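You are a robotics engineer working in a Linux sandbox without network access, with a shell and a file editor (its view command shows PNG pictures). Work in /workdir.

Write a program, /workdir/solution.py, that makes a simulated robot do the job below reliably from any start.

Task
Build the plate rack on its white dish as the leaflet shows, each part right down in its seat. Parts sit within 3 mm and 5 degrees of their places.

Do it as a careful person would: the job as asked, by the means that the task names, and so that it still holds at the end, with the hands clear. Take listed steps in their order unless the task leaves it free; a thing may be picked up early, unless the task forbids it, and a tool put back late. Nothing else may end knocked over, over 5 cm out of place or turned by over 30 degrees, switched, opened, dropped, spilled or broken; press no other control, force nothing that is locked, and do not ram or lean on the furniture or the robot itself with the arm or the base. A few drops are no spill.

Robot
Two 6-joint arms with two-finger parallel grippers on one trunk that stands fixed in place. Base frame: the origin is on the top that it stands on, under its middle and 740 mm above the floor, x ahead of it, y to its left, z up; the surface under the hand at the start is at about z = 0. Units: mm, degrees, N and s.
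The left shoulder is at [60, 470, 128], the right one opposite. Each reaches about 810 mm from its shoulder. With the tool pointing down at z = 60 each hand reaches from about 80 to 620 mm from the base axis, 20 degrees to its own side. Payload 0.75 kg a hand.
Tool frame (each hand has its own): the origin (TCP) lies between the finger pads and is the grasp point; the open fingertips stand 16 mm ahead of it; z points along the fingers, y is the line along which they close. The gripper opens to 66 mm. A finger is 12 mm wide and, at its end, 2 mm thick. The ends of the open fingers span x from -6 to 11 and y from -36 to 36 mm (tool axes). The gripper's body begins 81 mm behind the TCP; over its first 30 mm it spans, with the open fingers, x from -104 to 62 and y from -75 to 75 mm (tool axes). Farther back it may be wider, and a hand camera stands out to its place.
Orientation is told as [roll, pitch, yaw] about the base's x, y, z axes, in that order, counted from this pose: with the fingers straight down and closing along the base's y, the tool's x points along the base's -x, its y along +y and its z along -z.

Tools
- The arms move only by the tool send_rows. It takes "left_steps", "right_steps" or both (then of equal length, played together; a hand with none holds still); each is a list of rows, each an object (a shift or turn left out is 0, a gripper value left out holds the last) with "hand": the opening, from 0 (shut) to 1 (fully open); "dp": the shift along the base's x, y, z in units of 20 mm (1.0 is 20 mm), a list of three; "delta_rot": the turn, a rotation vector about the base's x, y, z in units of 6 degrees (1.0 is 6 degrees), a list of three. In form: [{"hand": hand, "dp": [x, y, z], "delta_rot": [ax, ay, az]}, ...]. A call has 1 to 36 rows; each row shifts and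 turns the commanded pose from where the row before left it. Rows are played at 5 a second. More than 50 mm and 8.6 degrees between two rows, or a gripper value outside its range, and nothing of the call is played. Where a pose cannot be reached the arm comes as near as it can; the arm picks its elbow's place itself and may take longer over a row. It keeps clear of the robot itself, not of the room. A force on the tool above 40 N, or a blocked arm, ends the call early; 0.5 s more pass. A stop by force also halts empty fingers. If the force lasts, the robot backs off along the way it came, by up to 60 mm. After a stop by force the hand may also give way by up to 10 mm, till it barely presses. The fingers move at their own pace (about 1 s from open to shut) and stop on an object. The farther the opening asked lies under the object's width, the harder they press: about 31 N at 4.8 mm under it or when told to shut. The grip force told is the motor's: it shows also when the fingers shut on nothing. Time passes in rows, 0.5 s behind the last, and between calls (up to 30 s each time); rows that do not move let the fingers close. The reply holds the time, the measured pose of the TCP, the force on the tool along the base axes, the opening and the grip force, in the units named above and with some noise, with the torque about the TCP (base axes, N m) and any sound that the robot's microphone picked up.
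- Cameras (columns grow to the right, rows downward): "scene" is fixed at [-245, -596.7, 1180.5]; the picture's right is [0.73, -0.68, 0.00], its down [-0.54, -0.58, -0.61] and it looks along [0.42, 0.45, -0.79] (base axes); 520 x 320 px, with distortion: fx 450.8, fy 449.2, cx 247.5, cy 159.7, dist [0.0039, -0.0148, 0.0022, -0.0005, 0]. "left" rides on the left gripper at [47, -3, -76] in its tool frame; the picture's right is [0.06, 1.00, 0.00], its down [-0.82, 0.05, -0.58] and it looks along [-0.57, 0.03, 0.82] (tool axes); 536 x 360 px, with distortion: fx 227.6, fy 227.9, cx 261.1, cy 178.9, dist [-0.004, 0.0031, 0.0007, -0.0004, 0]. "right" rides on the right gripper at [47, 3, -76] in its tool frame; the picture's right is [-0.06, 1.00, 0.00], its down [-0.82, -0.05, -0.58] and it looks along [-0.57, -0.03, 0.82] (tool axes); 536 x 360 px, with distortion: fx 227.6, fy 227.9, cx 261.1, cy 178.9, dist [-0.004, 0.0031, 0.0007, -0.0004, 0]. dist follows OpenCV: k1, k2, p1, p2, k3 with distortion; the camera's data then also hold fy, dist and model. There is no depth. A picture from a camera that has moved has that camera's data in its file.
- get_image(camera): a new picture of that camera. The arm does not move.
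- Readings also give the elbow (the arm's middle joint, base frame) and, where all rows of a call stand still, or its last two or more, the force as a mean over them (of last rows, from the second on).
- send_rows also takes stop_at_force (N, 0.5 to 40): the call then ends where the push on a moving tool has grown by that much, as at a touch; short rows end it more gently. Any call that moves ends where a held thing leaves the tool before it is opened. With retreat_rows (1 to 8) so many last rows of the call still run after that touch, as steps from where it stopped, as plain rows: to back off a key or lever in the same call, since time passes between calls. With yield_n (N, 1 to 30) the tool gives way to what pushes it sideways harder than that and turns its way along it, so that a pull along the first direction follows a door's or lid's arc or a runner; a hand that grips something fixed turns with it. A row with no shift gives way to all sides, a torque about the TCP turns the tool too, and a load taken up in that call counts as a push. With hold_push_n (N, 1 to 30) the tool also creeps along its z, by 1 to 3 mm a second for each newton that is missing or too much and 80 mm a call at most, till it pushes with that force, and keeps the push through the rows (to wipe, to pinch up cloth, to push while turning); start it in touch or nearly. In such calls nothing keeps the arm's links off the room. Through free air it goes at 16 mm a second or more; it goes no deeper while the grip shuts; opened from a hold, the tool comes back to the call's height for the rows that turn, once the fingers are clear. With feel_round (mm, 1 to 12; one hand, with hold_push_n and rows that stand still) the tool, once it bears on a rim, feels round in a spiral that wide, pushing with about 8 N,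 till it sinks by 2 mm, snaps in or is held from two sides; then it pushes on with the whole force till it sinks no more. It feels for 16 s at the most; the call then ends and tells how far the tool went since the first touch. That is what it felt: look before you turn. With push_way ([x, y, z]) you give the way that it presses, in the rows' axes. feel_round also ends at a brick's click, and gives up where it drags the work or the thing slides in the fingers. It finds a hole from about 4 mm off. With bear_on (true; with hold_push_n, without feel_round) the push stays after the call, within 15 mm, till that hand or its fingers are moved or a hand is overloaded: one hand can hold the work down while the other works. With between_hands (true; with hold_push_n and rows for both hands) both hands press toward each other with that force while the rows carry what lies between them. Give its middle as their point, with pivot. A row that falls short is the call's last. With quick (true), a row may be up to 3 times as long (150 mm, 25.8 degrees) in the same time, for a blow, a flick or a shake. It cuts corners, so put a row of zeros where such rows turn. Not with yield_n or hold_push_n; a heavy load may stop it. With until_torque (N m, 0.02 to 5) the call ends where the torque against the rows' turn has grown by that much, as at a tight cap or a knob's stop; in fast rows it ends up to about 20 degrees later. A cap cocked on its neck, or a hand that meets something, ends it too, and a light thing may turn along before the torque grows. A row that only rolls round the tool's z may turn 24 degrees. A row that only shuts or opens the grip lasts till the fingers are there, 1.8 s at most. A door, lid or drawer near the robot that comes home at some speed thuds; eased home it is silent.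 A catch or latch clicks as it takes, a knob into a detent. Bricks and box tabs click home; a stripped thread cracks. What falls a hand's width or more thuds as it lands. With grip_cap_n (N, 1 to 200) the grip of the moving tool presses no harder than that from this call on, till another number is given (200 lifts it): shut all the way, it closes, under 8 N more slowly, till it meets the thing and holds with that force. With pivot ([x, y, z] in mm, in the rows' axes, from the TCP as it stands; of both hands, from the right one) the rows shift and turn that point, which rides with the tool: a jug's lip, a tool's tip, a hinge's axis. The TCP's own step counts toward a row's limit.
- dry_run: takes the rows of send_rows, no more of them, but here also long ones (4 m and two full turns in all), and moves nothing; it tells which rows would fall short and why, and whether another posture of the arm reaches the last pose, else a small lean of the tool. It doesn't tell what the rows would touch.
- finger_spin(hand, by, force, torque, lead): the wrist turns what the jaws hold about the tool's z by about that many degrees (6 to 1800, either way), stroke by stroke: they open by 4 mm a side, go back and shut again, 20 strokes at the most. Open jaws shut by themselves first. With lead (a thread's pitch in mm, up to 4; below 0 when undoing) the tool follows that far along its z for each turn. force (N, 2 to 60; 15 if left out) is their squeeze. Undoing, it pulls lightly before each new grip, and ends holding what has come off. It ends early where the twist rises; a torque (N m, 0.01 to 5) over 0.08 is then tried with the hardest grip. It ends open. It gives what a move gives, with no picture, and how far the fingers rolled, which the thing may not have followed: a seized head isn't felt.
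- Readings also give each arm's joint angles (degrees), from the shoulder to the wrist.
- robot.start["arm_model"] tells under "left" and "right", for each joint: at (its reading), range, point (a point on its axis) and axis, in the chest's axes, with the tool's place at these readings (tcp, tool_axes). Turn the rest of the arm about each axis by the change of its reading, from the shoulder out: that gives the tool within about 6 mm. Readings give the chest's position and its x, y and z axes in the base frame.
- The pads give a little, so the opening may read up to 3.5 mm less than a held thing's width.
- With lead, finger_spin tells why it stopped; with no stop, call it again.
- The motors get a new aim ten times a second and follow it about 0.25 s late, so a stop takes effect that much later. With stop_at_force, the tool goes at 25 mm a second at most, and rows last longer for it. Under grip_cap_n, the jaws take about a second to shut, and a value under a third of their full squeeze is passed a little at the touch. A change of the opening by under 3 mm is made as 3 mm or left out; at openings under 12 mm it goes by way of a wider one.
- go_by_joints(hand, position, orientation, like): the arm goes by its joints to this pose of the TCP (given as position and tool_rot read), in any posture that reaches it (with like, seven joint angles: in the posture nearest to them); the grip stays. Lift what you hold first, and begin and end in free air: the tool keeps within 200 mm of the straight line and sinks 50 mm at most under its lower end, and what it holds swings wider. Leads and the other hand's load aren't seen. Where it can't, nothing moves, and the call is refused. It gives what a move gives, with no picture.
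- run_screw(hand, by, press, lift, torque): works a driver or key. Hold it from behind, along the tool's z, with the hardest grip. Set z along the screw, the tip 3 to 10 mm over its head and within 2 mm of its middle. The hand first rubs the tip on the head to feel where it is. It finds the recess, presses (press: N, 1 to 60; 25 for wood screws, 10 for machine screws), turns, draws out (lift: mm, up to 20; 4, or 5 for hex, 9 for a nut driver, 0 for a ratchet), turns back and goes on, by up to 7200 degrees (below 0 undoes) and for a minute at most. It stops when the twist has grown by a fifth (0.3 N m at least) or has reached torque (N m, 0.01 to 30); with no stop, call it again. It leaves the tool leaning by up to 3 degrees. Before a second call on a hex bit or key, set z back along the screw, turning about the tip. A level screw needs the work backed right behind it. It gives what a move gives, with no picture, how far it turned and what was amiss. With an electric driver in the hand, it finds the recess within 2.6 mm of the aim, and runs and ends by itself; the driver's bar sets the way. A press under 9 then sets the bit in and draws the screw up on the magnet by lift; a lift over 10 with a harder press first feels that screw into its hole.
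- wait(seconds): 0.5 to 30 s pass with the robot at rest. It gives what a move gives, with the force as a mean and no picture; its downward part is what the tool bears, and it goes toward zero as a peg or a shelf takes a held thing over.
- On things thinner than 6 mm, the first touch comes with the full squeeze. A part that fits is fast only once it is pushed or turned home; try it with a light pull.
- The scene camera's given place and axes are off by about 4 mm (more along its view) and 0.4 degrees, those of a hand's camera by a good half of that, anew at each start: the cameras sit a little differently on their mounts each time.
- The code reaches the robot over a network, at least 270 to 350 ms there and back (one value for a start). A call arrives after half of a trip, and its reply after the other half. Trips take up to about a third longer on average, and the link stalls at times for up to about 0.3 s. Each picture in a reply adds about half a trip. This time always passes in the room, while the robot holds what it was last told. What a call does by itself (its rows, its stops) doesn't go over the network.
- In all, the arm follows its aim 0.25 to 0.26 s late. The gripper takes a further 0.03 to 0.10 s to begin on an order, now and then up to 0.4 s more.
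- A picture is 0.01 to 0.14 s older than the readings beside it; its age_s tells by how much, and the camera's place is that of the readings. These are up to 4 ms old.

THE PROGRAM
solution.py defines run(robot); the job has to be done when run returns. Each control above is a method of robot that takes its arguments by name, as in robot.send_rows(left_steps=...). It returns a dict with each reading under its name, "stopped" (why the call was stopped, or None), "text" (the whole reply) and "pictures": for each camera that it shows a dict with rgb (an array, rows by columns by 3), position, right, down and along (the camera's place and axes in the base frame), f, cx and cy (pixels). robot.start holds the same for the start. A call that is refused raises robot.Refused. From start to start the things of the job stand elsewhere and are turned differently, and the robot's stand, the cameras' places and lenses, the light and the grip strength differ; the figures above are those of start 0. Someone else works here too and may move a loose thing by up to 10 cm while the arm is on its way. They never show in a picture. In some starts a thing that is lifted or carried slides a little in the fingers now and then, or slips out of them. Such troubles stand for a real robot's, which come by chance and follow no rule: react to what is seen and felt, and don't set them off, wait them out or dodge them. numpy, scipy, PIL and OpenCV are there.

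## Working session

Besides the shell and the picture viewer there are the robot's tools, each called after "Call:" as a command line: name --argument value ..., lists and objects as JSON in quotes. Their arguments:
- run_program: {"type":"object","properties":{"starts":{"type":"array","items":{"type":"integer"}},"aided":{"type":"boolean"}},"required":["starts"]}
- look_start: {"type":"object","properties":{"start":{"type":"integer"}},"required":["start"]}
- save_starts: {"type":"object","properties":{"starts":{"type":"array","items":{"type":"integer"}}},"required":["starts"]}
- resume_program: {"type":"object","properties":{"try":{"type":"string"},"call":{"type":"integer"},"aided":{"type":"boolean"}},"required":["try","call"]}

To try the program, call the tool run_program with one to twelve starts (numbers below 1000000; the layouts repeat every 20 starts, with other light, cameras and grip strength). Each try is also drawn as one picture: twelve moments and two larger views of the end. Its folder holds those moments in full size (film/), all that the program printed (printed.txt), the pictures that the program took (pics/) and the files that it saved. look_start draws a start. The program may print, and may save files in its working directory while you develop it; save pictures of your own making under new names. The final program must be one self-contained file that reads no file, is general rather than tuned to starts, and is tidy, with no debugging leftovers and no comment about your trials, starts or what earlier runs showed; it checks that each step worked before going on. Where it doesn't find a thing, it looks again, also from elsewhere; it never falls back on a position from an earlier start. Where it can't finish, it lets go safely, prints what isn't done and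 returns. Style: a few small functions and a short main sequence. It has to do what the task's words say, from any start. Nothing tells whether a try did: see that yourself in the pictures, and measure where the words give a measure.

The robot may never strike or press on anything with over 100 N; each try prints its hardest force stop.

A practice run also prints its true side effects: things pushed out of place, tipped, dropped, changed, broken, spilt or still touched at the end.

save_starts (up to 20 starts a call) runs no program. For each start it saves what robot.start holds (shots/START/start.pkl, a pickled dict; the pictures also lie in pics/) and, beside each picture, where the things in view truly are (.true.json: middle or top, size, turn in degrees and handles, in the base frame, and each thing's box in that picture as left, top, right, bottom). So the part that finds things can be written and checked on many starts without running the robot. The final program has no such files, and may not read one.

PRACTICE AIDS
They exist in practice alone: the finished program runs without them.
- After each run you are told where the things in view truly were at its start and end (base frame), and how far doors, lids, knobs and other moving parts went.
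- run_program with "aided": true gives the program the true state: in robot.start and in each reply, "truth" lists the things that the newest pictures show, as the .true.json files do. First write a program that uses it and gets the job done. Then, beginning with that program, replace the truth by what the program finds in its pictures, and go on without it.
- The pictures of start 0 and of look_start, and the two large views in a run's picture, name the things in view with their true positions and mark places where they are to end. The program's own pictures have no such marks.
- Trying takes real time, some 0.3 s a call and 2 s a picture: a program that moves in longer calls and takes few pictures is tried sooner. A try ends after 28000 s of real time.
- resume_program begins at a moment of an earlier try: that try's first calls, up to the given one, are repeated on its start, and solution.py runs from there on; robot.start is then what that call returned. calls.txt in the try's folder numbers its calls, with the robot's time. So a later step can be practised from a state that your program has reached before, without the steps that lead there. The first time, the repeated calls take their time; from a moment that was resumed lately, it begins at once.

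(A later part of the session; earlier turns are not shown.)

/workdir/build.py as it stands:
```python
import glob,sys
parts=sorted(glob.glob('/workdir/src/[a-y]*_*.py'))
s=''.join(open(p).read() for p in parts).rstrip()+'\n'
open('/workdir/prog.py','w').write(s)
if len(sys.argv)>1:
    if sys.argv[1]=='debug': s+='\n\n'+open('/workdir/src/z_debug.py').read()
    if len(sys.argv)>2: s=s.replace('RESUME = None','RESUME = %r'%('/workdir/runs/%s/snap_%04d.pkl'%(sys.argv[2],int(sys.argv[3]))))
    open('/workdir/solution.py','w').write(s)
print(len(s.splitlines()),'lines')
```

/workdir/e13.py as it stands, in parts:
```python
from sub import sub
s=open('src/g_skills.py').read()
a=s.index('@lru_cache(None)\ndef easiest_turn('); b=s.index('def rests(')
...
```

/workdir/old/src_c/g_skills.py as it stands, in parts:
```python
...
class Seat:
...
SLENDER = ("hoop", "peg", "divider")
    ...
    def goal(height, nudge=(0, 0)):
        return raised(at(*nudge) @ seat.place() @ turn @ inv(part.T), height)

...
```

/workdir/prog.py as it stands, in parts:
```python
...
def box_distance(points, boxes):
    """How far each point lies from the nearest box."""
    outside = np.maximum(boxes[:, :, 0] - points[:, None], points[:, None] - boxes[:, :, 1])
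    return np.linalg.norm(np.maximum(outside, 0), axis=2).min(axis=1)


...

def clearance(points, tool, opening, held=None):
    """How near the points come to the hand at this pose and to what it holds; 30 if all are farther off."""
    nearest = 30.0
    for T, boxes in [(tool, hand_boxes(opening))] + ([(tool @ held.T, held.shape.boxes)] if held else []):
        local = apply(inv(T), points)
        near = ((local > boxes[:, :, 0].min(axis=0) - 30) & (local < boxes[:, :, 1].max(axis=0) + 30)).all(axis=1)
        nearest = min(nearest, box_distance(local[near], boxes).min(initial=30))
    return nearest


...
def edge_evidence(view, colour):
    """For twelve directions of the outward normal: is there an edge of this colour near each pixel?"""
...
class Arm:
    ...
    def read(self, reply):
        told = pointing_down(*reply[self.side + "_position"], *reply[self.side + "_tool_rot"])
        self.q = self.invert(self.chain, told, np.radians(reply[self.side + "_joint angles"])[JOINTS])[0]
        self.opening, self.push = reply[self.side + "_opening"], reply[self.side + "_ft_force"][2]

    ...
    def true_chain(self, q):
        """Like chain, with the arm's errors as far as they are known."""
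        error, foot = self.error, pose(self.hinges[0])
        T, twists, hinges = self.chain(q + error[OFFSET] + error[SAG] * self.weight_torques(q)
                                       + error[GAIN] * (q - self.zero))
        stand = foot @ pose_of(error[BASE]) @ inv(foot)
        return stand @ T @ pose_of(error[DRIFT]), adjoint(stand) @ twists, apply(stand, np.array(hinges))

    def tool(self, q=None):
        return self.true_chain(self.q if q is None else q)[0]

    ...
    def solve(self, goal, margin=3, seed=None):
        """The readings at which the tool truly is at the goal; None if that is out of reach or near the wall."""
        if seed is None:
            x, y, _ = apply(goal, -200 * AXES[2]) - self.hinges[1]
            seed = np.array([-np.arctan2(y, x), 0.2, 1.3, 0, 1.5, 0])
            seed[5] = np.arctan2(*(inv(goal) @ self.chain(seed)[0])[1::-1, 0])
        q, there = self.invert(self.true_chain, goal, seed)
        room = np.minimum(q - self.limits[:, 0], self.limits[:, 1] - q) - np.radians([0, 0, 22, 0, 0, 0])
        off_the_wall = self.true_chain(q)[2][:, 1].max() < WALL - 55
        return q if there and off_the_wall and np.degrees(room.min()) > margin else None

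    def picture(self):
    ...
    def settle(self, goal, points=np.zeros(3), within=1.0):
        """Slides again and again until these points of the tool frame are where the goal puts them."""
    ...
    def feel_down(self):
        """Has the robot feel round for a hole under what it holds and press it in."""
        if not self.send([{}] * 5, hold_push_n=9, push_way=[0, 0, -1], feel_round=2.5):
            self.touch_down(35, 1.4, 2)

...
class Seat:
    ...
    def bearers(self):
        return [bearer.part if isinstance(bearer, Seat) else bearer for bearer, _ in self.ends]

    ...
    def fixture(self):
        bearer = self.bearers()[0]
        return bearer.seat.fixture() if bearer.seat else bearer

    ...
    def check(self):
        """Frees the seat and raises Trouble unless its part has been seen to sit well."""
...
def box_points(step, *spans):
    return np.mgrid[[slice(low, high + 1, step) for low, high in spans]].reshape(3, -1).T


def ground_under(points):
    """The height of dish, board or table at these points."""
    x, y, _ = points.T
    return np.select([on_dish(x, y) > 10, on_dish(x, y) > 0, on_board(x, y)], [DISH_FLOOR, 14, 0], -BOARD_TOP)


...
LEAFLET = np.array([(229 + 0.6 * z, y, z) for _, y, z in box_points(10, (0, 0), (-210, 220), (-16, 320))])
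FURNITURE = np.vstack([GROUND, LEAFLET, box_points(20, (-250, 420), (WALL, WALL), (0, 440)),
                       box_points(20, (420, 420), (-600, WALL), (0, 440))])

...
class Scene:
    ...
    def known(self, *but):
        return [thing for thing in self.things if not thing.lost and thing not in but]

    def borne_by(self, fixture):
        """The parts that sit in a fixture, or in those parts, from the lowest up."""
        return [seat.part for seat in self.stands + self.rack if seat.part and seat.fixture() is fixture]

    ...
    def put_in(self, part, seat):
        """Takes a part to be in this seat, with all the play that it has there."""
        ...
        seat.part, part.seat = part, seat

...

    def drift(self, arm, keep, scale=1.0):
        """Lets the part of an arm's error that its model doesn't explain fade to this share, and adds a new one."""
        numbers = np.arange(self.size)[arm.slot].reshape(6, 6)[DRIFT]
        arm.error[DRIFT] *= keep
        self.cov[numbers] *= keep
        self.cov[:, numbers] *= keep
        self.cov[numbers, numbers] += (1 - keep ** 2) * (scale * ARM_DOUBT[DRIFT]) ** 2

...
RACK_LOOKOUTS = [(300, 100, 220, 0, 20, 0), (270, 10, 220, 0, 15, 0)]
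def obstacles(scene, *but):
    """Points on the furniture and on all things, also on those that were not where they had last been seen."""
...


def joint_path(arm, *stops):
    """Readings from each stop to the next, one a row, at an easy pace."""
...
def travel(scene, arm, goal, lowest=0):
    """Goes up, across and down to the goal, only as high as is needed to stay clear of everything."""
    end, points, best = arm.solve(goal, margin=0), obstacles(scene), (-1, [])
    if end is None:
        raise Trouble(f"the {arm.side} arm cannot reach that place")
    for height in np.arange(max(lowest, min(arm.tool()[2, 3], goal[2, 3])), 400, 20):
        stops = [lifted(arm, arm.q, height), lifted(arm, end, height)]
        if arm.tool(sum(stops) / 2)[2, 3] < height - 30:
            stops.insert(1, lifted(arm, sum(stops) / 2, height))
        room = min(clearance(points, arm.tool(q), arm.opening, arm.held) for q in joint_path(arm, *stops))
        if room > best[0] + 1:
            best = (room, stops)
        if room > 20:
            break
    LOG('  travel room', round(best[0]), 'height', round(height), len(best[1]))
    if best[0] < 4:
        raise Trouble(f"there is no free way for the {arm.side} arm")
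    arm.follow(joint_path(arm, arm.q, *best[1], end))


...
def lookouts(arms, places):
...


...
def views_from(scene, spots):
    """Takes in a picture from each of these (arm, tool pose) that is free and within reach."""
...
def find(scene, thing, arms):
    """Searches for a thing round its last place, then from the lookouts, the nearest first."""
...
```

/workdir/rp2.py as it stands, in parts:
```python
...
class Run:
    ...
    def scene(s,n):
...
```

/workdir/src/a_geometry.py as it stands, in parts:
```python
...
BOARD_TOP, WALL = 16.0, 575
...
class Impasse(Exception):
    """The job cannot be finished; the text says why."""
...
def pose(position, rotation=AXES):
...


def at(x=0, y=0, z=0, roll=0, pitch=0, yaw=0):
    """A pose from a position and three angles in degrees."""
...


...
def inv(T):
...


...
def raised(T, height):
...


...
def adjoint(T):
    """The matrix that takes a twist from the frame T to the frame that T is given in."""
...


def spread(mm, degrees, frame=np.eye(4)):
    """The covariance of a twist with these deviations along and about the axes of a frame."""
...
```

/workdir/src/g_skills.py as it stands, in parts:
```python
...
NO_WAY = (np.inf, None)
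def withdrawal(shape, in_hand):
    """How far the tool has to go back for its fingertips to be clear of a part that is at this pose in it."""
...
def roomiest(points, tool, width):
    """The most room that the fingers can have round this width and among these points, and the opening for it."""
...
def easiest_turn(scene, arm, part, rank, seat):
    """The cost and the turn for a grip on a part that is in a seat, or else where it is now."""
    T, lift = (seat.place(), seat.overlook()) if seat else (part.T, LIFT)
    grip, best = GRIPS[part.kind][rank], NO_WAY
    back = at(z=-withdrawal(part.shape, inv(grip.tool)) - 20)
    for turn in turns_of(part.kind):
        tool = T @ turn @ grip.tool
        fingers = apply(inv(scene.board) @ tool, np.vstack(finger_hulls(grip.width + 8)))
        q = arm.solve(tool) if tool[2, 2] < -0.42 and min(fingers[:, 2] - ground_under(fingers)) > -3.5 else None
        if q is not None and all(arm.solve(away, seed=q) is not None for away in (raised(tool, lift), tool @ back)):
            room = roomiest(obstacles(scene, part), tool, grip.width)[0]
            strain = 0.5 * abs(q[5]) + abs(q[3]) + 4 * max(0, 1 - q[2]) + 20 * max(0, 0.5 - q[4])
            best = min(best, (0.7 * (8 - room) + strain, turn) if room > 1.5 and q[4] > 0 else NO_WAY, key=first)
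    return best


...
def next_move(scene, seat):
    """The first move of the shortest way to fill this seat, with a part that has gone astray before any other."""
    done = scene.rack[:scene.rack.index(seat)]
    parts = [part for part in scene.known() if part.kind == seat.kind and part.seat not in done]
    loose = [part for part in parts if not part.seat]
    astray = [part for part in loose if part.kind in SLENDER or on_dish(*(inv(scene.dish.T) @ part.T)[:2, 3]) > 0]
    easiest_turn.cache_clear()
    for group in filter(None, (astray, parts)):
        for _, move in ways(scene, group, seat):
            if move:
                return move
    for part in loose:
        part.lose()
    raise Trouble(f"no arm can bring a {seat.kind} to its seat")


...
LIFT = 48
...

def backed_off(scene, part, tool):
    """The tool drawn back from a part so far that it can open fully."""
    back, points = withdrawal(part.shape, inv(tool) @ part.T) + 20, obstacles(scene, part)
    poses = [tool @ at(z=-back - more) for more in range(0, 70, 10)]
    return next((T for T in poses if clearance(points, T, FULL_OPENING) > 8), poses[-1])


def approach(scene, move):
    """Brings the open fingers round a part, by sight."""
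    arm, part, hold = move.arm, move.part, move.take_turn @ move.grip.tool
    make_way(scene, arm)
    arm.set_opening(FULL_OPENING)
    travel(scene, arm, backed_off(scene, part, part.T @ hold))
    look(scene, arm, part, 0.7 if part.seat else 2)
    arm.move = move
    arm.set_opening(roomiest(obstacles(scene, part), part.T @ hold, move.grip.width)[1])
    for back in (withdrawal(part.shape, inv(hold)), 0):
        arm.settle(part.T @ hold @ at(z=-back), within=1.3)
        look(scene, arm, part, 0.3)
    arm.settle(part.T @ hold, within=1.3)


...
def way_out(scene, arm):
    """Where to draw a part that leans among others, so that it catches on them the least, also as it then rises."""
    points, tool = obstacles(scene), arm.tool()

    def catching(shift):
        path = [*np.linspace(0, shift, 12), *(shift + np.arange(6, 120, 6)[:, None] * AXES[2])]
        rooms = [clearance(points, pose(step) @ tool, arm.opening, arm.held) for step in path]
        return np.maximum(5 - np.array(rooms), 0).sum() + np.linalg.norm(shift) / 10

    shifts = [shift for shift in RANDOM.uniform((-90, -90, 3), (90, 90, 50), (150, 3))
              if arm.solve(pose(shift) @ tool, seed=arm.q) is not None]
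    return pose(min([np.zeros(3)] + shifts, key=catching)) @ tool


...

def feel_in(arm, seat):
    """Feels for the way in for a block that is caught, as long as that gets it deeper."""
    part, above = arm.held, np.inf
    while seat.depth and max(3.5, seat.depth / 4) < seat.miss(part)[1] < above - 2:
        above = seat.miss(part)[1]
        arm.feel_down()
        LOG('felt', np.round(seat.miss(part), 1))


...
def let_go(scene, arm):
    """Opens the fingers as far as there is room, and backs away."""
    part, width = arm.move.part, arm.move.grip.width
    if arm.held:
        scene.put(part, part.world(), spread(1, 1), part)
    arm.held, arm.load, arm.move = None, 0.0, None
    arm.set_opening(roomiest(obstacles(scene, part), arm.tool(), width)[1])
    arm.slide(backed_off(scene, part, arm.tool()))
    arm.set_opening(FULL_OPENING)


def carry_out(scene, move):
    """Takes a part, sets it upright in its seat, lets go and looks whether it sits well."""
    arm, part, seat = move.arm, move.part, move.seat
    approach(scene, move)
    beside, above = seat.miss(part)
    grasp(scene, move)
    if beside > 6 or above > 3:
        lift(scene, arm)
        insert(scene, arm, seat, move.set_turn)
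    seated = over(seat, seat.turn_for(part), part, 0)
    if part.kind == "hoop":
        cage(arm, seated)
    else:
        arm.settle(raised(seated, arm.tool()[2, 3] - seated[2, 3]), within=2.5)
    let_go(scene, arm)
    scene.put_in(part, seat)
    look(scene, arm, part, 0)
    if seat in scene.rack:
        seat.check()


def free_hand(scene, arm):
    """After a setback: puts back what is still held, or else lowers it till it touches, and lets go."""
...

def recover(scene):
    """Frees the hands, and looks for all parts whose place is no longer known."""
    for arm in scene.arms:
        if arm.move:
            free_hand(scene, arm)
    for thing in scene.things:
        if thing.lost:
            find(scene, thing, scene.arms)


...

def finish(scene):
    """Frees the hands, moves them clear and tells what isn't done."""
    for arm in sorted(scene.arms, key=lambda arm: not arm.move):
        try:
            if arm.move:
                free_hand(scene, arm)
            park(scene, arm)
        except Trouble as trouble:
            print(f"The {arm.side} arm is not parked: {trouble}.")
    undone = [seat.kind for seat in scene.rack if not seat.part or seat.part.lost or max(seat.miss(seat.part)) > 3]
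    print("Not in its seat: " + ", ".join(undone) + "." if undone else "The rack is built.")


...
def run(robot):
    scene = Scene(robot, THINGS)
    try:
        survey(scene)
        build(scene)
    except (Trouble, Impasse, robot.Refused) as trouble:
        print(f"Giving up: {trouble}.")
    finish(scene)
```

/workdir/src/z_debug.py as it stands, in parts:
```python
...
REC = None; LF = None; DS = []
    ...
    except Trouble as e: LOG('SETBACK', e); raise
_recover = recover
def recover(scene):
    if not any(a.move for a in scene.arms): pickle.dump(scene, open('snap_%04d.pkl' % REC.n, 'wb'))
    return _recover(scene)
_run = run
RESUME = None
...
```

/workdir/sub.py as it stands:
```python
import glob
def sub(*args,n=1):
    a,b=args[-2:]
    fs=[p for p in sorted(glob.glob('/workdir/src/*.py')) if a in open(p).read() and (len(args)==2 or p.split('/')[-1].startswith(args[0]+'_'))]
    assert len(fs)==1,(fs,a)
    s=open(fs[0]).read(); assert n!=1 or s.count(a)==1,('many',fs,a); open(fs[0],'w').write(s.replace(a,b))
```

```bash
cd /workdir && export OMP_NUM_THREADS=1; cat st4.py | head -40; python st4.py rail 026 2>&1 | cut -c1-260 | head -60; ls runs | awk -F_ '{print $1}' | sort | uniq -c | tail -12
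```

```text
import glob,re,sys
kind=sys.argv[1]
for f in sorted(sum([glob.glob(f'runs/{p}*/log.txt') for p in sys.argv[2:]],[])):
    out=[];cur=None;last=''
    for l in open(f):
        w=l.split()
        if len(w)<3: continue
        if '=== move' in l:
            cur=None
            if w[4]==kind and len(out)<5: cur=[w[5][:2]+w[-3][0]+w[-1]];out.append(cur)
        elif cur is not None:
            t=re.sub(r'[\[\]]',' ',l).split()
            if w[2]==kind and 'true' in l: last=t[t.index('true')+1:t.index('true')+3]+[t[t.index('yaw')+1]]
            if w[2]=='entered':
                if t[3]=='2.0': cur.append('|'+','.join(x.rstrip('.').replace('.0','') for x in last));cur.append('')
                cur[-1]='e'+t[5]
            if w[2]=='felt': cur.append('f%s/%s'%(t[3],t[4]))
            if w[2]=='after': cur.append('=%s/%s'%(t[4],t[5]));ns=0
            if w[2]=='settle' and cur[-1][0] in '=s': cur.append('s')
            if w[2]=='SETBACK': cur.append('X')
            if 'STAGED' in l: cur.append('drop')
    print(f.split('/')[1][9:],'   '.join(' '.join(c)[:150] for c in out))
101 2r0 |262,40,-91 e5.6 =0.5/0.6 s   3r3 |351,40,-90 e3.6 =0.9/0.6 s
102 2r0 |261,39,-90 e5.7 =0.9/1.3 s   3r3 |352,39,-90 e2.5 =0.5/0.9 s
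103 2r0 |261,38,-90 e4.5 =1.5/1.7 s   3r3 |351,38,-90 e6.5 =1.2/1.5 s
105 2r0 |261,39,-90 e6.6 =1.2/8.5 |261,40,-90 e10.2 f2.7/11.4 =2.5/10.1 |262,41,-90 e10.7 f4.4/10.2 =4.2/10.3 |262,38,-90 e6.4 f3.3/8.3 =3.5/10.6 |262,42,   3r0 |353,40,-90 e10.3 f1.4/3.1 =1.4/1.3 s
106 2r0 |260,38,-90 e15.6 f1./2.3 =0.6/1.2 s   3r3 |350,39,-90 e5.1 =0.7/1.3 s
108 2r0 |259,41,-90 e13.3 f1.8/6. =1.8/9.3 |259,41,-90 e15.2 f2.9/10.8 f3.7/11.5 =1.8/15. |261,41,-90 e7. f5.3/8.1 =7.2/16.6 |258,38,-91 e17.3 f4.3/10.4 f   2r0 |260,40,-90 e6.3 =1.5/4.6 s X   2r1 |259,41,-90 e8.2 =1.2/5.6 s X   2l0 |257,41,-90 e18.6 f4./13.5 
109 2r0 |260,39,-90 e12.3 f1.5/13.9 =1.3/12.2 |261,41,-90 e24.9 f2./10.4 f3.2/3.7 =2.1/1.2 s   3r3 drop X
111 
113 2r0 |260,39,-90 e9.9 f1.3/1.3 =0.8/1. s   3r0 drop X   3l0 |350,40,-90 e8.6 f4.2/8.7 =7.6/16. |350,39,-90 e6.4 =1.1/5.7 s X   3l0 |348,40,-90 e12.3 f3.4/8.5 f4.2/-0. =0.9/0.8 s
116 
117 2r0 |261,38,-91 e4.7 =1.2/1.6 s   3r3 |352,40,-91 e7.9 =0.8/1.2 s
118 2r0 |258,40,-90 e10.3 f1.1/1.5 =0.8/2.4 s   3r3 |351,40,-90 e10.9 f1.8/3.7 =1./1.3 s
      2 014
      1 015
      8 016
      4 017
     12 018
      1 020
      1 021
     12 022
     12 023
      4 024
      1 025
     12 026
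```

```bash
cd /workdir && cat src/a_geometry.py | sed -n 1,40p; grep -n "def coloured_poses" -A48 src/c_vision.py
```

```text
"""Builds the plate rack on its dish in the leaflet's order: bars, rails, hoops, pegs, cup, divider.

Every thing has an edge model that is matched in the hand cameras' pictures.  One Kalman filter holds
the poses of all things together with the errors of both arms, so each picture both places the things
and calibrates the arm that took it.  Units are mm and radians, unless a name says degrees.
"""
from collections import namedtuple
from functools import lru_cache
from itertools import islice, product

import cv2
import numpy as np
from scipy.linalg import block_diag
from scipy.spatial.transform import Rotation

AXES = np.eye(3)
BOARD_TOP, WALL = 16.0, 575
RANDOM = np.random.default_rng(0)


class Trouble(Exception):
    """A step did not work; the text says what was seen or felt."""


class Impasse(Exception):
    """The job cannot be finished; the text says why."""


def first(entry):
    return entry[0]


# ---------------------------------------------------------------- poses

def pose(position, rotation=AXES):
    T = np.eye(4)
    T[:3, :3], T[:3, 3] = rotation, position
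    return T


244:def coloured_poses(view, edges, layers, attitude, free):
245-    """Of all places near the camera, but for the leaflet's, and all turns: those that put samples on their colours."""
246-    into_camera, reach = inv(view.camera()), np.linalg.norm(edges[:, :2], axis=1).max()
247-    spots = np.mgrid[60:660:5, -580:580:5, 0:1].reshape(3, -1).T
248-    spots = spots[(spots[:, 0] < 540) | (abs(spots[:, 1]) > 200)] @ into_camera[:3, :3].T
249-    middles = spots + apply(into_camera @ attitude, edges[:, :3].mean(axis=0))
250-    rows, columns = view.cells(view.pixels(middles))
251-    spots = spots[(np.linalg.norm(middles, axis=1) < 450) & (rows > 0) & (rows < 300)
252-                  & (columns > 0) & (columns < free.shape[1] - 1)].astype(np.float32)
253-    turns = np.array([into_camera @ at(yaw=yaw) @ attitude for yaw in np.arange(0, 360, np.clip(300 / reach, 3, 6))])
254-    worth = free * np.where([cv2.dilate(layer, None, iterations=3) > 0.4 for layer in view.colours], 2, -3)
255-    turn, spot = np.indices((len(turns), len(spots))).reshape(2, -1)
256-    credit = np.zeros(len(turn), np.int16)
257-    for point, layer in zip(edges[:30, :3], layers):
258-        offsets = (turns @ np.r_[point, 1])[:, :3].astype(np.float32)
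259-        credit += worth[layer][view.cells(view.pixels(offsets[turn] + spots[spot]))]
260-        keep = credit >= min(np.percentile(credit, 55 if len(credit) > 3000 else 0), credit.max() - 4)
261-        turn, spot, credit = turn[keep], spot[keep], credit[keep]
262-    keep = np.argsort(-credit)[:2000]
263-    poses = turns[turn[keep]]
264-    poses[:, :3, 3] += spots[spot[keep]]
265-    return poses
266-
267-
268-def likely_poses(view, shape, attitude, free, count=3):
269-    """Scans a picture for a shape that rests in this attitude; gives the best (score, pose) pairs."""
270-    edges = RANDOM.permutation(shape.edges[shape.edges[:, 12] != HOLE])[:160]
271-    colours, layer = np.unique(edges[:, 12].astype(int), return_inverse=True)
272-    telling = edges[np.argsort(edges[:, 12] == MIRROR, kind="stable")]
273-    poses = coloured_poses(view, telling, telling[:, 12].astype(int), attitude, free)
274-    evidence = np.array([edge_evidence(view, colour) for colour in colours])
275-    points, normals, facing, _ = outline(edges, poses)
276-    cells = view.cells(view.pixels(points))
277-    direction = np.round(np.arctan2(normals[..., 1], normals[..., 0]) * 6 / np.pi).astype(int) % 12
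278-    scores = (facing * free[cells] * (evidence[(layer, direction) + cells] - 0.25)).sum(axis=1) / facing.sum(axis=1)
279-    best, middles = [], points.mean(axis=1)
280-    for _ in range(count):
281-        k = scores.argmax()
282-        best.append((scores[k], view.camera() @ poses[k]))
283-        scores[np.linalg.norm(middles - middles[k], axis=1) < 15] = -1
284-    return best
285-
286-
287-# ---------------------------------------------------------------- rods that lie anyhow
288-
289-def slant_of(vectors):
290-    """Which of twelve slants in a picture is the nearest to each vector."""
291-    return np.round(np.arctan2(vectors[..., 1], vectors[..., 0]) * 12 / np.pi).astype(int) % 12
292-
```

```bash
cd /workdir && export OMP_NUM_THREADS=1; python st4.py rail 018 022 023 2>&1 | cut -c1-230; cat lg.sh; S=1 L=1 W=200 ./lg.sh 026_start108 81 135 | grep -v guess | head -70
```

```text
22 
24 2r0 =1.4/1.4 s   3r3 =0.6/1.1 s
27 2r0 =1.1/0.5 s   3r1 =0.7/1. s
28 2r0 =0.9/0.3 s   3r3 f1.5/12. =1.8/10.6 s s s s s s s s f1.4/11.9 =1.2/10.6 s s s s s s s s s s s f0.3/11.4 =0.8/10.9 s s s s s s s s f1.1/2.2 =1.1/0.4 s
31 2r0 =0.6/1.2 s   3r1 f2.4/12.1 =2./10.9 s s s s s s s s f1.1/3.4 =0.7/0.9 s
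32 2r0 f1.2/0.6 =1.4/1.3 s   3r0 =0.7/0.8 s
33 2r0 =1.5/1.1 s   3r3 f0.9/3.8 f1.6/6. =1.4/1.4 s
34 2r0 =1.1/1.5 s   3r3 =0.3/1.1 s
36 2r0 f2./0.9 =1./0.9 s   3r3 X   3l3 =1.1/0.6 s
37 2r0 =0.3/0.7 s   3r3 =0.7/0.7 s
38 2r0 =0.5/0.9 s   3r3 X =2.1/0.3   3l3 f6.4/18.2 f7.7/19.8 =10.9/25.1 s s s s s s s s f2.3/5.8 =4.9/10.3 s s s s s s s s s =2.2/0.5 s
39 2r1 f1.4/4.4 f1.5/6.6 =1.8/1. s   3l0 f1.4/11.5 f3.6/3. =1.6/0.4 s
40 2r0 f2.2/11.4 =2.1/11. f2.8/11.8 =2.6/10.3 f8.1/12.4 =8.2/11.1 =0.8/1.6 s   3r1 f0.4/-0.2 =1./0.9 s
41 2r0 =1.5/2. s   3r3 f1.1/2.1 =0.6/0.6 s
42 2r0 =0.8/1.1 s   3r3 =0.3/1.1 s
43 2r0 =1.3/1.5 s   3r3 =0.2/0.7 s
44 2r0 f0.9/1.7 =0.6/1.2 s   3r3 f1.1/11.2 =1.3/10.9 f0.9/2.7 =0.2/0.9 s
45 2r0 f1.2/4.7 f3.2/5.4 =1.6/1.5 s   3r0 =1./1.1 s
47 2l0 f4./10.2 f3.7/10.1 =5.3/10.6 f4.6/9.7 f7.2/11.4 =8.4/10.3 f4.7/9.5 f8.3/10.1 =9.2/11. f5.7/8.8 f8.8/9.9 =9.7/10.3 f6.3/9.6 f11.1/9.6 =12./10.8 f5.   2l0 f2.4/1.6 =1.2/0.5 s   3r1 =1.2/1.2 s
48 2r0 =1.1/1.5 s   3r1 f1.5/1.6 =0.6/1.4 s
50 2r0 f2.4/9.5 f7.1/8.7 =6.9/10.7 f2.6/11.3 =1.2/11. f0.9/0.9 =1.1/0.8 s   3r3 f1.9/2.4 =1.1/0.9 s
53 2r0 =1.1/0.2 s   3r3 X   3r0 f2.8/12.4 =2.4/14.8 f2.6/6.6 f3./7. =1.2/0.7 s
54 2r0 f1.8/10.1 f2.7/12.2 =1.4/12.3 f1.2/4.4 f3./6.9 =3.3/1.3 s s s s   3r3 =0.3/1.2 s
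55 2r0 =1./1.3 s   3r1 f4.5/13.1 f2.3/4.3 f5.1/6.1 X   3r3 =0.5/0.9 s
46 2r0 |261,39,-90 e9.5 =1.2/1.6 s   3r3 |352,40,-90 e9.6 =1.3/0.5 s
49 2r0 |261,39,-90 e12.2 f1./4.3 f5./5.6 =5.2/1.6 s s s s s s   3r3 |350,40,-90 e21.4 f1.9/19.7 =2.7/15.8 |352,41,-91 e25.9 f3.6/21.3 f4.1/25.3 =4.8/25.3 |352,43,-90 e26.1 f6.5/14.4 f5.5/17.7 =5.2/11.6 |351,41,-90 
56 2r0 |262,39,-90 e11.8 f1.1/2.6 =0.6/2.3 s   3r3 |351,40,-90 e11.1 f1.3/4.1 f1.1/7.5 =1./1.5 s
57 2r0 |263,41,-91 e5.7 =1./0.8 s   3r3 |352,39,-90 e23.4 f2.7/12. f2.1/15.3 =1.9/10.6 |353,40,-90 e14.8 f3.4/1.1 =0.8/2.6 s
60 2r0 |260,40,-90 e11.5 f1./4.2 f2./5.8 =1.7/1.8 s   3r3 |351,39,-90 e10.5 f1./1.5 =1.2/4.1 s
62 2r0 |261,39,-90 e11.3 f2.6/5. f2.8/7.3 =1.3/0.9 s   3r3 |351,40,-90 e10.9 f2.4/2.9 =1.5/8.4 |352,40,-90 e10.4 f1./2. =2./5.5 s
67 2l0 |260,39,-90 e14.5 f1.7/10.7 f5.7/5.1 f7.5/7.3 =7.4/1.1 s s s s s   3l3 |351,42,-90 e10.4 f2.7/2.7 =2.6/4.7 s
70 2r0 |262,38,-90 e7.4 f1.7/2. =1.2/3.1 s   3r3 |352,40,-90 e11. f0.8/1.5 =0.8/7.8 |352,40,-90 e10.8 f1./11.6 =0.8/10.6 |353,40,-91 e10.9 f1.1/11.8 =1./10.5 |355,40,-90 e8.7 =0.8/1.1 s
72 2r0 |260,40,90 e8.8 f2.1/2.1 =1.4/8. |259,41,90 e10.1 f1./1.4 =2./6. |260,43,90 e10.7 f2.8/11. =4.4/10.8 |261,40,90 e10.3 =0.9/1.4 s   3r0 |351,41,-90 e10.6 f1.5/3.4 =1.9/8.1 |350,42,-90 e10.8 =1.2/1.4 s
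73 2r0 |261,40,-90 e8.6 =0.6/0.9 s   3r3 |352,39,-90 e10.8 f0.9/1.3 =0.4/2.3 s
74 
79 2l0 |260,40,90 e9.1 =1.3/0.4 s   3l3 |352,39,-90 e10.2 =2.1/0.6 s
#!/bin/bash
# lg.sh run from to : compact log (S=1 shows settles, L=1 shows look scores)
grep -v -e '^  File' -e '^    ' runs/$1/log.txt | awk -v a=${2:-0} -v b=${3:-99999} '$1>=a && $1<=b' | { [ -n "$S" ] && cat || grep -v ' settle '; } | { [ -n "$L" ] && cat || sed -e 's/\( op [0-9.]*\) .*/\1/'; } | sed -e 's/  */ /g' -e 's/\[ /[/g' -e 's/; the commanded pose is now the measured one//' -e 's/the left tool went since the first touch//' -e "s/'hold_push_n': 9, 'push_way': .0, 0, -1., //" -e 's/^ //' -e 's/\. / /g' -e 's/\.\]/]/g' | awk '/ look /{if(p)print p; p=$0; next} {if(p && ($3 ~ /^(hoop|peg|bar|rail|cup|divider)$/)){$1="";$2="";print p $0; p=""} else {if(p)print p; p=""; print}} END{if(p)print p}' | cut -c1-${W:-210}
81 214 look l [292.6 139.7 111.7 -180 9.2 179.8] op 65.6 dis:76/0.30 hoo:113/0.49 rai:64/0.59 bar:124/0.56 rai:115/0.52  bar [304.1 140 21.3 0 -0 0.4] dish: [-0.2 139.2 5.6 0 -0.1 -0 ] true [305 139 4
81 214 check bar 0.3 -0.4 1 lean 0.0
81 214 > next_move
81 214 === move rail 2 right grip 0
81 214 > approach
81 214 travel room 30 height 200 2
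82 221 travel room 30 height 103 2
84 227 look r [447.2 -20.5 103.7 -179.5 20.1 -89.7] op 66.0 dis:44/0.25 hoo:57/0.60 rai:198/0.66 bar:59/0.52 rai:154/0.65 hoo:44/0.34 hoo:46/0.37 hoo:43/0.33 hoo:43/0.36 hoo:41/0.31 hoo:49/0.32  rail 
85 230 settle [0.6 -5.8 19.6]
86 232 settle [-1.8 -1.4 -2.6]
87 234 settle [-0.1 -0.2 -0.5]
88 234 look r [446 -14.8 83.6 -180 20.2 -89.5] op 28.0 rai:90/0.62 rai:153/0.62  rail [446.4 1.5 15.6 0.2 0.1 -89.6] dish: [140.8 -0.9 -0 0.2 0.1 -90.1] true [446 -1 34] yaw -90.0 tilt 0 err [0.2 0.1 
88 234 settle [-0.3 -16.3 44 ]
89 237 settle [0.8 1.3 1.4]
90 239 settle [-1 -0.4 -1.7]
91 239 look r [445 1.1 38.1 179.9 20.1 -89.9] op 28.0 rai:59/0.40 rai:107/0.57  rail [446.5 1.5 15.6 0.2 0.1 -89.7] dish: [140.9 -0.9 -0 0.2 0.1 -90.1] true [446 -1 34] yaw -90.0 tilt 0 err [0.3 0.1 -
91 239 settle [-1.4 -0.4 -1.5]
92 242 settle [-1.1 -0.2 -1.1]
92 242 > grasp
93 243 grasp off [-0.6 -0 -0.2] [0 -0.2 0 ] op 15.6
93 243 > lift
95 247 look r [445.8 0.2 89.3 -179.8 19.9 -89.4] op 15.6 rai:85/0.64 rai:92/0.57  rail held [7.5 -0.2 22.4 179.9 -19.8 -179.7] dish: [140.4 -1.6 50 -0.2 -0.1 89.8] true [446 -1 84] yaw -90.0 tilt 0 er
95 247 > insert
95 247 travel room 30 height 109 2
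97 251 look r [258.1 37 146.2 179.9 19.4 -89.1] op 15.6 dis:46/0.41 rai:47/0.59 rai:92/0.59  rail held [7.7 -0.3 22.3 179.9 -20 -179.7] dish: [-46.9 36.5 106.8 0.1 0.5 90.2] true [259 37 139] yaw -90.
99 255 look r [257.5 38.1 97 -179.9 20.2 -89.3] op 15.6 rai:92/0.59 hoo:47/0.34  rail held [7.8 -0.3 22.2 179.9 -20 -179.7] dish: [-47.3 37.7 57.8 -0.1 -0.2 89.9] true [259 39 90] yaw -90.0 tilt 0 err
101 258 look r [257.6 40.3 97.6 -179.9 20.8 -89.2] op 15.6 rai:92/0.60 hoo:46/0.30  rail held [7.8 -0.3 22.2 179.9 -20 -179.7] dish: [-47.2 40.1 58.3 -0.2 -0.8 90 ] true [259 41 91] yaw -90.0 tilt 1 e
102 261 sink [0.4 -1.2 -0.6 1.2 -1.2 -0.7]
103 263 sink [1 1 -0 0.8 1 -0.2]
104 265 sink [-0.2 0.6 -1.4 -0.7 0.6 -1.2]
105 267 entered 2.0 [2.7 21.7] -0.2
106 269 entered 5.5 [1.5 20.9] -1.2
107 271 entered 9.0 [2.2 15 ] 1.2
108 273 entered 12.5 [1.1 15.4] 3.2
109 275 entered 16.0 [1 13.3] 10.8
110 275 !! stopped in row 5 (right hand): it sank and bears again, or is held from two sides []
110 279 send {'feel_round': 2.5} ['the right tool went since the first touch: [1.1, 0.3, -7.7]'] [-1.2, -3.1, 5.5]
110 279 felt [1.8 6 ]
111 279 look r [259.7 40.8 66 -179.7 20.8 -89.4] op 15.6 rai:75/0.53 hoo:61/0.33  rail held [8.5 -0.3 21.2 -180 -23.2 179.9] dish: [-45 39.1 27.4 -0.3 2.4 90.2] true [261 42 61] yaw -90.0 tilt 3 err [
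111 279 after lower [1.8 9.3]
113 283 look r [260.9 43.7 112.5 -179.1 22.2 -88.9] op 15.6 rai:75/0.56 hoo:44/0.35  rail held [8.2 -0.3 20.9 179.9 -22.9 179.8] dish: [-43.6 42.5 74.4 -1 0.6 90.5] true [262 45 107] yaw -90.0 tilt 2 
115 286 look r [258.5 41 104.8 -179.9 23.6 -89.8] op 15.6 rai:75/0.60 hoo:47/0.42  rail held [8.5 -0.3 21 179.9 -23.2 179.8] dish: [-46.4 40.1 66.4 -0.3 -0.5 89.8] true [260 42 99] yaw -90.0 tilt 0 er
117 289 look r [258 40.2 95.2 179.7 23.4 -89.9] op 15.6 rai:75/0.60 hoo:48/0.32  rail held [8.6 -0.4 21.1 179.9 -23.2 179.8] dish: [-47.1 39.1 56.7 0.1 -0.2 90 ] true [259 41 90] yaw -90.0 tilt 0 err 
118 292 sink [0 -0.3 2.3 -0.2 -0.3 2.1]
119 294 entered 2.0 [1.8 22.9] -0.4
120 296 entered 5.5 [1.6 18.7] 0.0
121 298 entered 9.0 [1.3 15.3] 2.2
122 300 entered 12.5 [0.7 15.2] 9.1
123 300 !! stopped in row 5 (right hand): it sank and bears again, or is held from two sides []
123 307 send {'feel_round': 2.5} ['the right tool went since the first touch: [0.4, 1.1, -7.3]'] [-0.8, -1.5, 3.5]
123 307 felt [2.9 10.8]
124 325 send {'feel_round': 2.5} ['the right tool went since the first touch: [-0.9, 0.5, -1.1]'] [-1.0, -4.3, 12.0]
125 325 !! stopped in row 4 (right hand): the force on the tool changed by as much as was asked; the commanded pose now lies on the row's line, as far along as the tool got []
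125 326 send {'stop_at_force': 2} [] [-0.5, -5.2, 4.2]
125 326 felt [3.7 11.5]
126 326 look r [258.1 42.2 67.6 -178.8 26.2 -90.4] op 15.6 rai:55/0.54 hoo:62/0.32  rail held [10.1 -0.5 18.8 -179.5 -30 179.2] dish: [-46.3 39.8 30.6 -1 3.8 89.3] true [260 43 64] yaw -91.0 tilt 4 er
126 326 after lower [1.8 15 ]
128 330 look r [258.4 45.4 107.3 -177.9 27.2 -90.4] op 15.6 dis:42/0.48 rai:55/0.57 hoo:44/0.37  rail held [10.1 -0.5 18.7 -179.5 -29.9 179.1] dish: [-45.8 43 70.4 -1.8 2.7 88.9] true [260 45 105] yaw
130 332 look r [257.6 40.9 103.8 -180 30.3 -90.3] op 15.6 dis:43/0.49 rai:55/0.61  rail held [9.9 -0.5 18.7 -179.5 -29.8 179.1] dish: [-47.3 40 67 -0 -0.6 90 ] true [259 42 101] yaw -90.0 tilt 1 err [
132 335 look r [259.8 40.4 94.1 -179.9 30.1 -90.3] op 15.6 rai:55/0.61 hoo:46/0.29  rail held [10 -0.5 18.7 -179.5 -29.9 179.2] dish: [-45.1 39.2 57.1 0 -0.3 89.9] true [261 41 91] yaw -90.0 tilt 1 er
133 338 sink [0.8 -0 1.6 1.2 -0 2.2]
134 340 sink [-1.7 1.1 0.1 -1.8 1.1 0.3]
135 342 sink [-0.5 -0.4 -1.6 -1.2 -0.4 -2 ]
```

```bash
cd /workdir && export OMP_NUM_THREADS=1 && cat > e18.py <<'EOF'
from sub import sub
# G: empty scans
sub('c','''    turns = np.array([into_camera @ at(yaw=yaw) @ attitude for yaw in np.arange(0, 360, np.clip(300 / reach, 3, 6))])
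''','''    if not len(spots):
        return []
    turns = np.array([into_camera @ at(yaw=yaw) @ attitude for yaw in np.arange(0, 360, np.clip(300 / reach, 3, 6))])
''')
sub('c','''    evidence = np.array([edge_evidence(view, colour) for colour in colours])
''','''    if not len(poses):
        return []
    evidence = np.array([edge_evidence(view, colour) for colour in colours])
''')
# D: walls
sub('da','''box_points(20, (-250, 420), (WALL, WALL), (0, 440)),
                       box_points(20, (420, 420), (-600, WALL), (0, 440))])''','''box_points(20, (-250, 420), (WALL, WALL), (0, 700)),
                       box_points(20, (420, 420), (-600, WALL), (0, 700))])''')
sub('d','''        off_the_wall = self.true_chain(q)[2][:, 1].max() < WALL - 55
        return q if there and off_the_wall and np.degrees(room.min()) > margin else None
''','''        return q if there and self.wall_room(q) > 20 and np.degrees(room.min()) > margin else None

    def wall_room(self, q):
        """How far the elbow and the wrist stay from the wall on the left."""
        return WALL - 50 - self.true_chain(q)[2][:, 1].max()
''')
sub('b','''def clearance(points, tool, opening, held=None):
    """How near the points come to the hand at this pose and to what it holds; 30 if all are farther off."""
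    nearest = 30.0
''','''def distances(points, tool, opening, held=None):
    """How near each point is to the hand at this pose and to what it holds; 30 if it is farther off."""
    nearest = np.full(len(points), 30.0)
''')
sub('b','''        nearest = min(nearest, box_distance(local[near], boxes).min(initial=30))
    return nearest
''','''        nearest[near] = np.minimum(nearest[near], box_distance(local[near], boxes))
    return nearest


def clearance(points, tool, opening, held=None):
    return distances(points, tool, opening, held).min()
''')
sub('f','''    for height in np.arange(max(lowest, min(arm.tool()[2, 3], goal[2, 3])), 400, 20):
''','''    points = points[distances(points, arm.tool(), arm.opening, arm.held) > 4]
    for height in np.arange(max(lowest, min(arm.tool()[2, 3], goal[2, 3], 300)), 400, 20):
''')
sub('f','''        room = min(clearance(points, arm.tool(q), arm.opening, arm.held) for q in joint_path(arm, *stops))
''','''        room = min(min(clearance(points, arm.tool(q), arm.opening, arm.held), arm.wall_room(q))
                   for q in joint_path(arm, *stops))
''')
# F, C: planner
sub('g','''        q = arm.solve(tool) if tool[2, 2] < -0.42 and min(fingers[:, 2] - ground_under(fingers)) > -3.5 else None
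        if q is not None and all(arm.solve(away, seed=q) is not None for away in (raised(tool, lift), tool @ back)):
            room = roomiest(obstacles(scene, part), tool, grip.width)[0]
            strain = 0.5 * abs(q[5]) + abs(q[3]) + 4 * max(0, 1 - q[2]) + 20 * max(0, 0.5 - q[4])
            best = min(best, (0.7 * (8 - room) + strain, turn) if room > 1.5 and q[4] > 0 else NO_WAY, key=first)
''','''        digging = max(0, max(ground_under(fingers) - fingers[:, 2]) - 3)
        if tool[2, 2] < -0.42 and digging < 3 and arm.reaches(tool, raised(tool, lift), tool @ back):
            q, room = arm.solve(tool), roomiest(obstacles(scene, part), tool, grip.width)[0]
            strain = 0.5 * abs(q[5]) + abs(q[3]) + 4 * max(0, 1 - q[2]) + 20 * max(0, 0.5 - q[4])
            best = min(best, (0.7 * (8 - room) + strain + 3 * digging, turn) if room > 1.5 else NO_WAY, key=first)
''')
sub('d','''    def wall_room(self, q):''','''    def reaches(self, goal, *nearby):
        """Whether the tool can get to the goal with its wrist bent the usual way, and likewise to poses near it."""
        q = self.solve(goal)
        return q is not None and q[4] > 0 and all(other is not None and abs(other - q).max() < 1.2
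                                                  for other in map(self.solve, nearby))

    def wall_room(self, q):''')
sub('g','''    loose = [part for part in parts if not part.seat]''','''    loose = [part for part in parts if not (part.seat and part.seat.depth)]''')
sub('g','''def backed_off(scene, part, tool):
    """The tool drawn back from a part so far that it can open fully."""
    back, points = withdrawal(part.shape, inv(tool) @ part.T) + 20, obstacles(scene, part)
    poses = [tool @ at(z=-back - more) for more in range(0, 70, 10)]
''','''def backed_off(scene, arm, part, tool):
    """The tool drawn back from a part so far that it can open fully, or else as far as the arm can go."""
    back, points = withdrawal(part.shape, inv(tool) @ part.T) + 20, obstacles(scene, part)
    poses = [tool @ at(z=-back - more) for more in range(0, 70, 10)]
    poses = [T for T in poses if arm.solve(T, margin=0) is not None] or [tool @ at(z=15 - back)]
''')
sub('g','backed_off(scene, part, part.T @ hold)','backed_off(scene, arm, part, part.T @ hold)')
sub('g','backed_off(scene, part, arm.tool())','backed_off(scene, arm, part, arm.tool())')
# E
sub('g','''              if arm.solve(pose(shift) @ tool, seed=arm.q) is not None]''','''              if arm.reaches(pose(shift) @ tool, raised(pose(shift) @ tool, LIFT))]''')
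# B
sub('g','''    else:
        arm.settle(raised(seated, arm.tool()[2, 3] - seated[2, 3]), within=2.5)
''','''    elif part.kind in SLENDER:
        arm.settle(raised(seated, arm.tool()[2, 3] - seated[2, 3]), within=2.5)
''')
sub('e','''    def drift(self, arm, keep, scale=1.0):''','''    def jolt(self, fixture, amount):
        """Allows for a fixture to have been pushed aside by about this much, along with its parts."""
        link = np.zeros((self.size, 6))
        for thing in [fixture] + self.borne_by(fixture):
            link[thing.slot] = adjoint(inv(thing.T) @ fixture.T)
        self.cov += link @ spread((amount, amount, 0), (0, 0, amount / 4)) @ link.T

    def drift(self, arm, keep, scale=1.0):''')
sub('g','def feel_in(arm, seat):','def feel_in(scene, arm, seat):')
sub('g','''        arm.feel_down()
''','''        arm.feel_down()
        scene.jolt(seat.fixture(), 1.5)
''')
sub('g','feel_in(arm, seat)\n','feel_in(scene, arm, seat)\n')
# the job
s=open('src/g_skills.py').read()
a=s.index('def recover(scene):'); b=s.index('def finish(scene):')
s=s[:a]+'''def note_setback(scene, seat, trouble):
    print(f"Setback: {trouble}.")
    seat.setbacks += 1
    if seat.setbacks > 8 or sum(other.setbacks for other in scene.rack) > 16:
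        raise Impasse(f"a {seat.kind} could not be set")


def recover(scene, seat):
    """Frees the hands, and looks for all things whose place is no longer known."""
    while any(arm.move for arm in scene.arms):
        try:
            free_hand(scene, next(arm for arm in scene.arms if arm.move))
        except Trouble as trouble:
            note_setback(scene, seat, trouble)
    for thing in scene.things:
        if thing.lost:
            find(scene, thing, scene.arms)


def inspect(scene):
    """Looks the rack over from both sides, and frees each seat whose part bears nothing and no longer sits well."""
    filled = [seat for seat in scene.rack if seat.part]
    seats = [seat for seat in filled if not any(seat.part in other.bearers() for other in filled)]
    for seat in seats:
        scene.put_in(seat.part, seat)
    views_from(scene, lookouts(scene.arms, RACK_LOOKOUTS))
    for seat in seats:
        try:
            seat.check()
        except Trouble as trouble:
            note_setback(scene, seat, trouble)


def build(scene):
    """Fills the seats in the leaflet's order; inspects after each slender kind and after a setback with a block."""
    while not all(seat.part for seat in scene.rack):
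        seat = next(seat for seat in scene.rack if not seat.part)
        try:
            carry_out(scene, next_move(scene, seat))
            if seat.kind in SLENDER and all(other.part for other in scene.rack if other.kind == seat.kind):
                inspect(scene)
        except Trouble as trouble:
            note_setback(scene, seat, trouble)
            recover(scene, seat)
            if seat.kind not in SLENDER:
                inspect(scene)


'''+s[b:]
s=s.replace('''        print(f"Giving up: {trouble}.")
    finish(scene)''','''        print(f"Giving up: {trouble}.")
    finally:
        finish(scene)''')
open('src/g_skills.py','w').write(s)
sub('z','''_recover = recover
def recover(scene):
    if not any(a.move for a in scene.arms): pickle.dump(scene, open('snap_%04d.pkl' % REC.n, 'wb'))
    return _recover(scene)
''','''_next_move = next_move
def next_move(scene, seat):
    pickle.dump(scene, open('snap_%04d.pkl' % REC.n, 'wb'))
    return _next_move(scene, seat)
''')
EOF
python e18.py && python build.py && sed -n 40,101p src/a_geometry.py | grep -n "def " && cat u8.py | head -40
```

```text
Traceback (most recent call last):
  File "/workdir/e18.py", line 14, in <module>
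    sub('da','''box_points(20, (-250, 420), (WALL, WALL), (0, 440)),
    ~~~^^^^^^^^^^^^^^^^^^^^^^^^^^^^^^^^^^^^^^^^^^^^^^^^^^^^^^^^^^^^^
  File "/workdir/sub.py", line 5, in sub
    assert len(fs)==1,(fs,a)
           ^^^^^^^^^^
AssertionError: ([], 'box_points(20, (-250, 420), (WALL, WALL), (0, 440)),\n                       box_points(20, (420, 420), (-600, WALL), (0, 440))])')
```

```bash
cd /workdir && export OMP_NUM_THREADS=1 && python - <<'EOF'
s=open('e18.py').read()
s='from sub import sub\n'+s[s.index('# D: walls'):].replace("sub('da','''box_points","sub('e','''box_points")
exec(s)
EOF
python build.py && sed -n 40,101p src/a_geometry.py | grep  "def " && cat u8.py | head -40
```

```text
1808 lines
def at(x=0, y=0, z=0, roll=0, pitch=0, yaw=0):
def pointing_down(*args, **kwargs):
def framed(position, axes):
def inv(T):
def apply(T, points):
def raised(T, height):
def pose_of(twist):
def twist_of(T):
def step_between(a, b):
def stepped(T, step):
def adjoint(T):
def spread(mm, degrees, frame=np.eye(4)):
def unit(vectors):
from u2 import *
import json
def layout(s):
    sc=pickle.load(open('v/sc0.pkl','rb'));tr=json.load(open(f'shots/{s}/pics/000_scene.true.json'))['things']
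    [setattr(a,'sign',np.sign(a.hinges[0,1])) for a in sc.arms];sc.dish.T=sc.board=at(305.5,0,16)
    g=lambda n:[x for x in tr if x['name']==n]
    K=lambda k:[t for t in sc.things if t.kind==k]
    for k,n,dy in (('bar','cross bar',0),('rail','long rail',0),('cup','cutlery cup',-90)):
        assert len(g(n))==len(K(k)),(s,k)
        for t,x in zip(K(k),g(n)): t.T=at(*x['centre'],yaw=x['yaw']+dy)@at(z=-t.shape.size[2]/2)
    for k,n in (('hoop','plate hoop'),('peg','glass peg'),('divider','cup divider')):
        c=np.array([x['centre'] for x in g(n)]);st=K(k+' stand')[0];assert len(c)==len(K(k)),(s,k)
        yaw=g(n)[0]['yaw']+(90 if k=='hoop' else 0)
        if k=='peg': d=c[c[:,1].argmax()]-c[c[:,1].argmin()];yaw=np.degrees(np.arctan2(d[1],d[0]))
        st.T=at(*c.mean(0)[:2],16,yaw=yaw)
        for p in K(k): p.T=p.seat.place()
    return sc
out=[]
def mv2(scene,move):
    part,seat=move.part,move.seat;a=part.T@move.take_turn@move.grip.tool
    out.append('%s%s%s%d/%.0f'%(seat.kind[0],scene.rack.index(seat) if seat in scene.rack else 'R',move.arm.side[0],[g is move.grip for g in GRIPS[seat.kind]].index(True),roomiest(obstacles(scene,part),a,move.grip.width)[0]))
    part.unseat();part.T=seat.place();seat.part,part.seat=part,seat
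prog.carry_out=mv2
if __name__=='__main__':
  for s in sys.argv[1:]:
    out.clear()
    try:
        sc=layout(s)
        for seat in sc.rack:
            while not seat.part: mv2(sc,next_move(sc,seat))
    except (Trouble,AssertionError) as e: out.append(repr(e))
    print(s,' '.join(out),flush=True)
```

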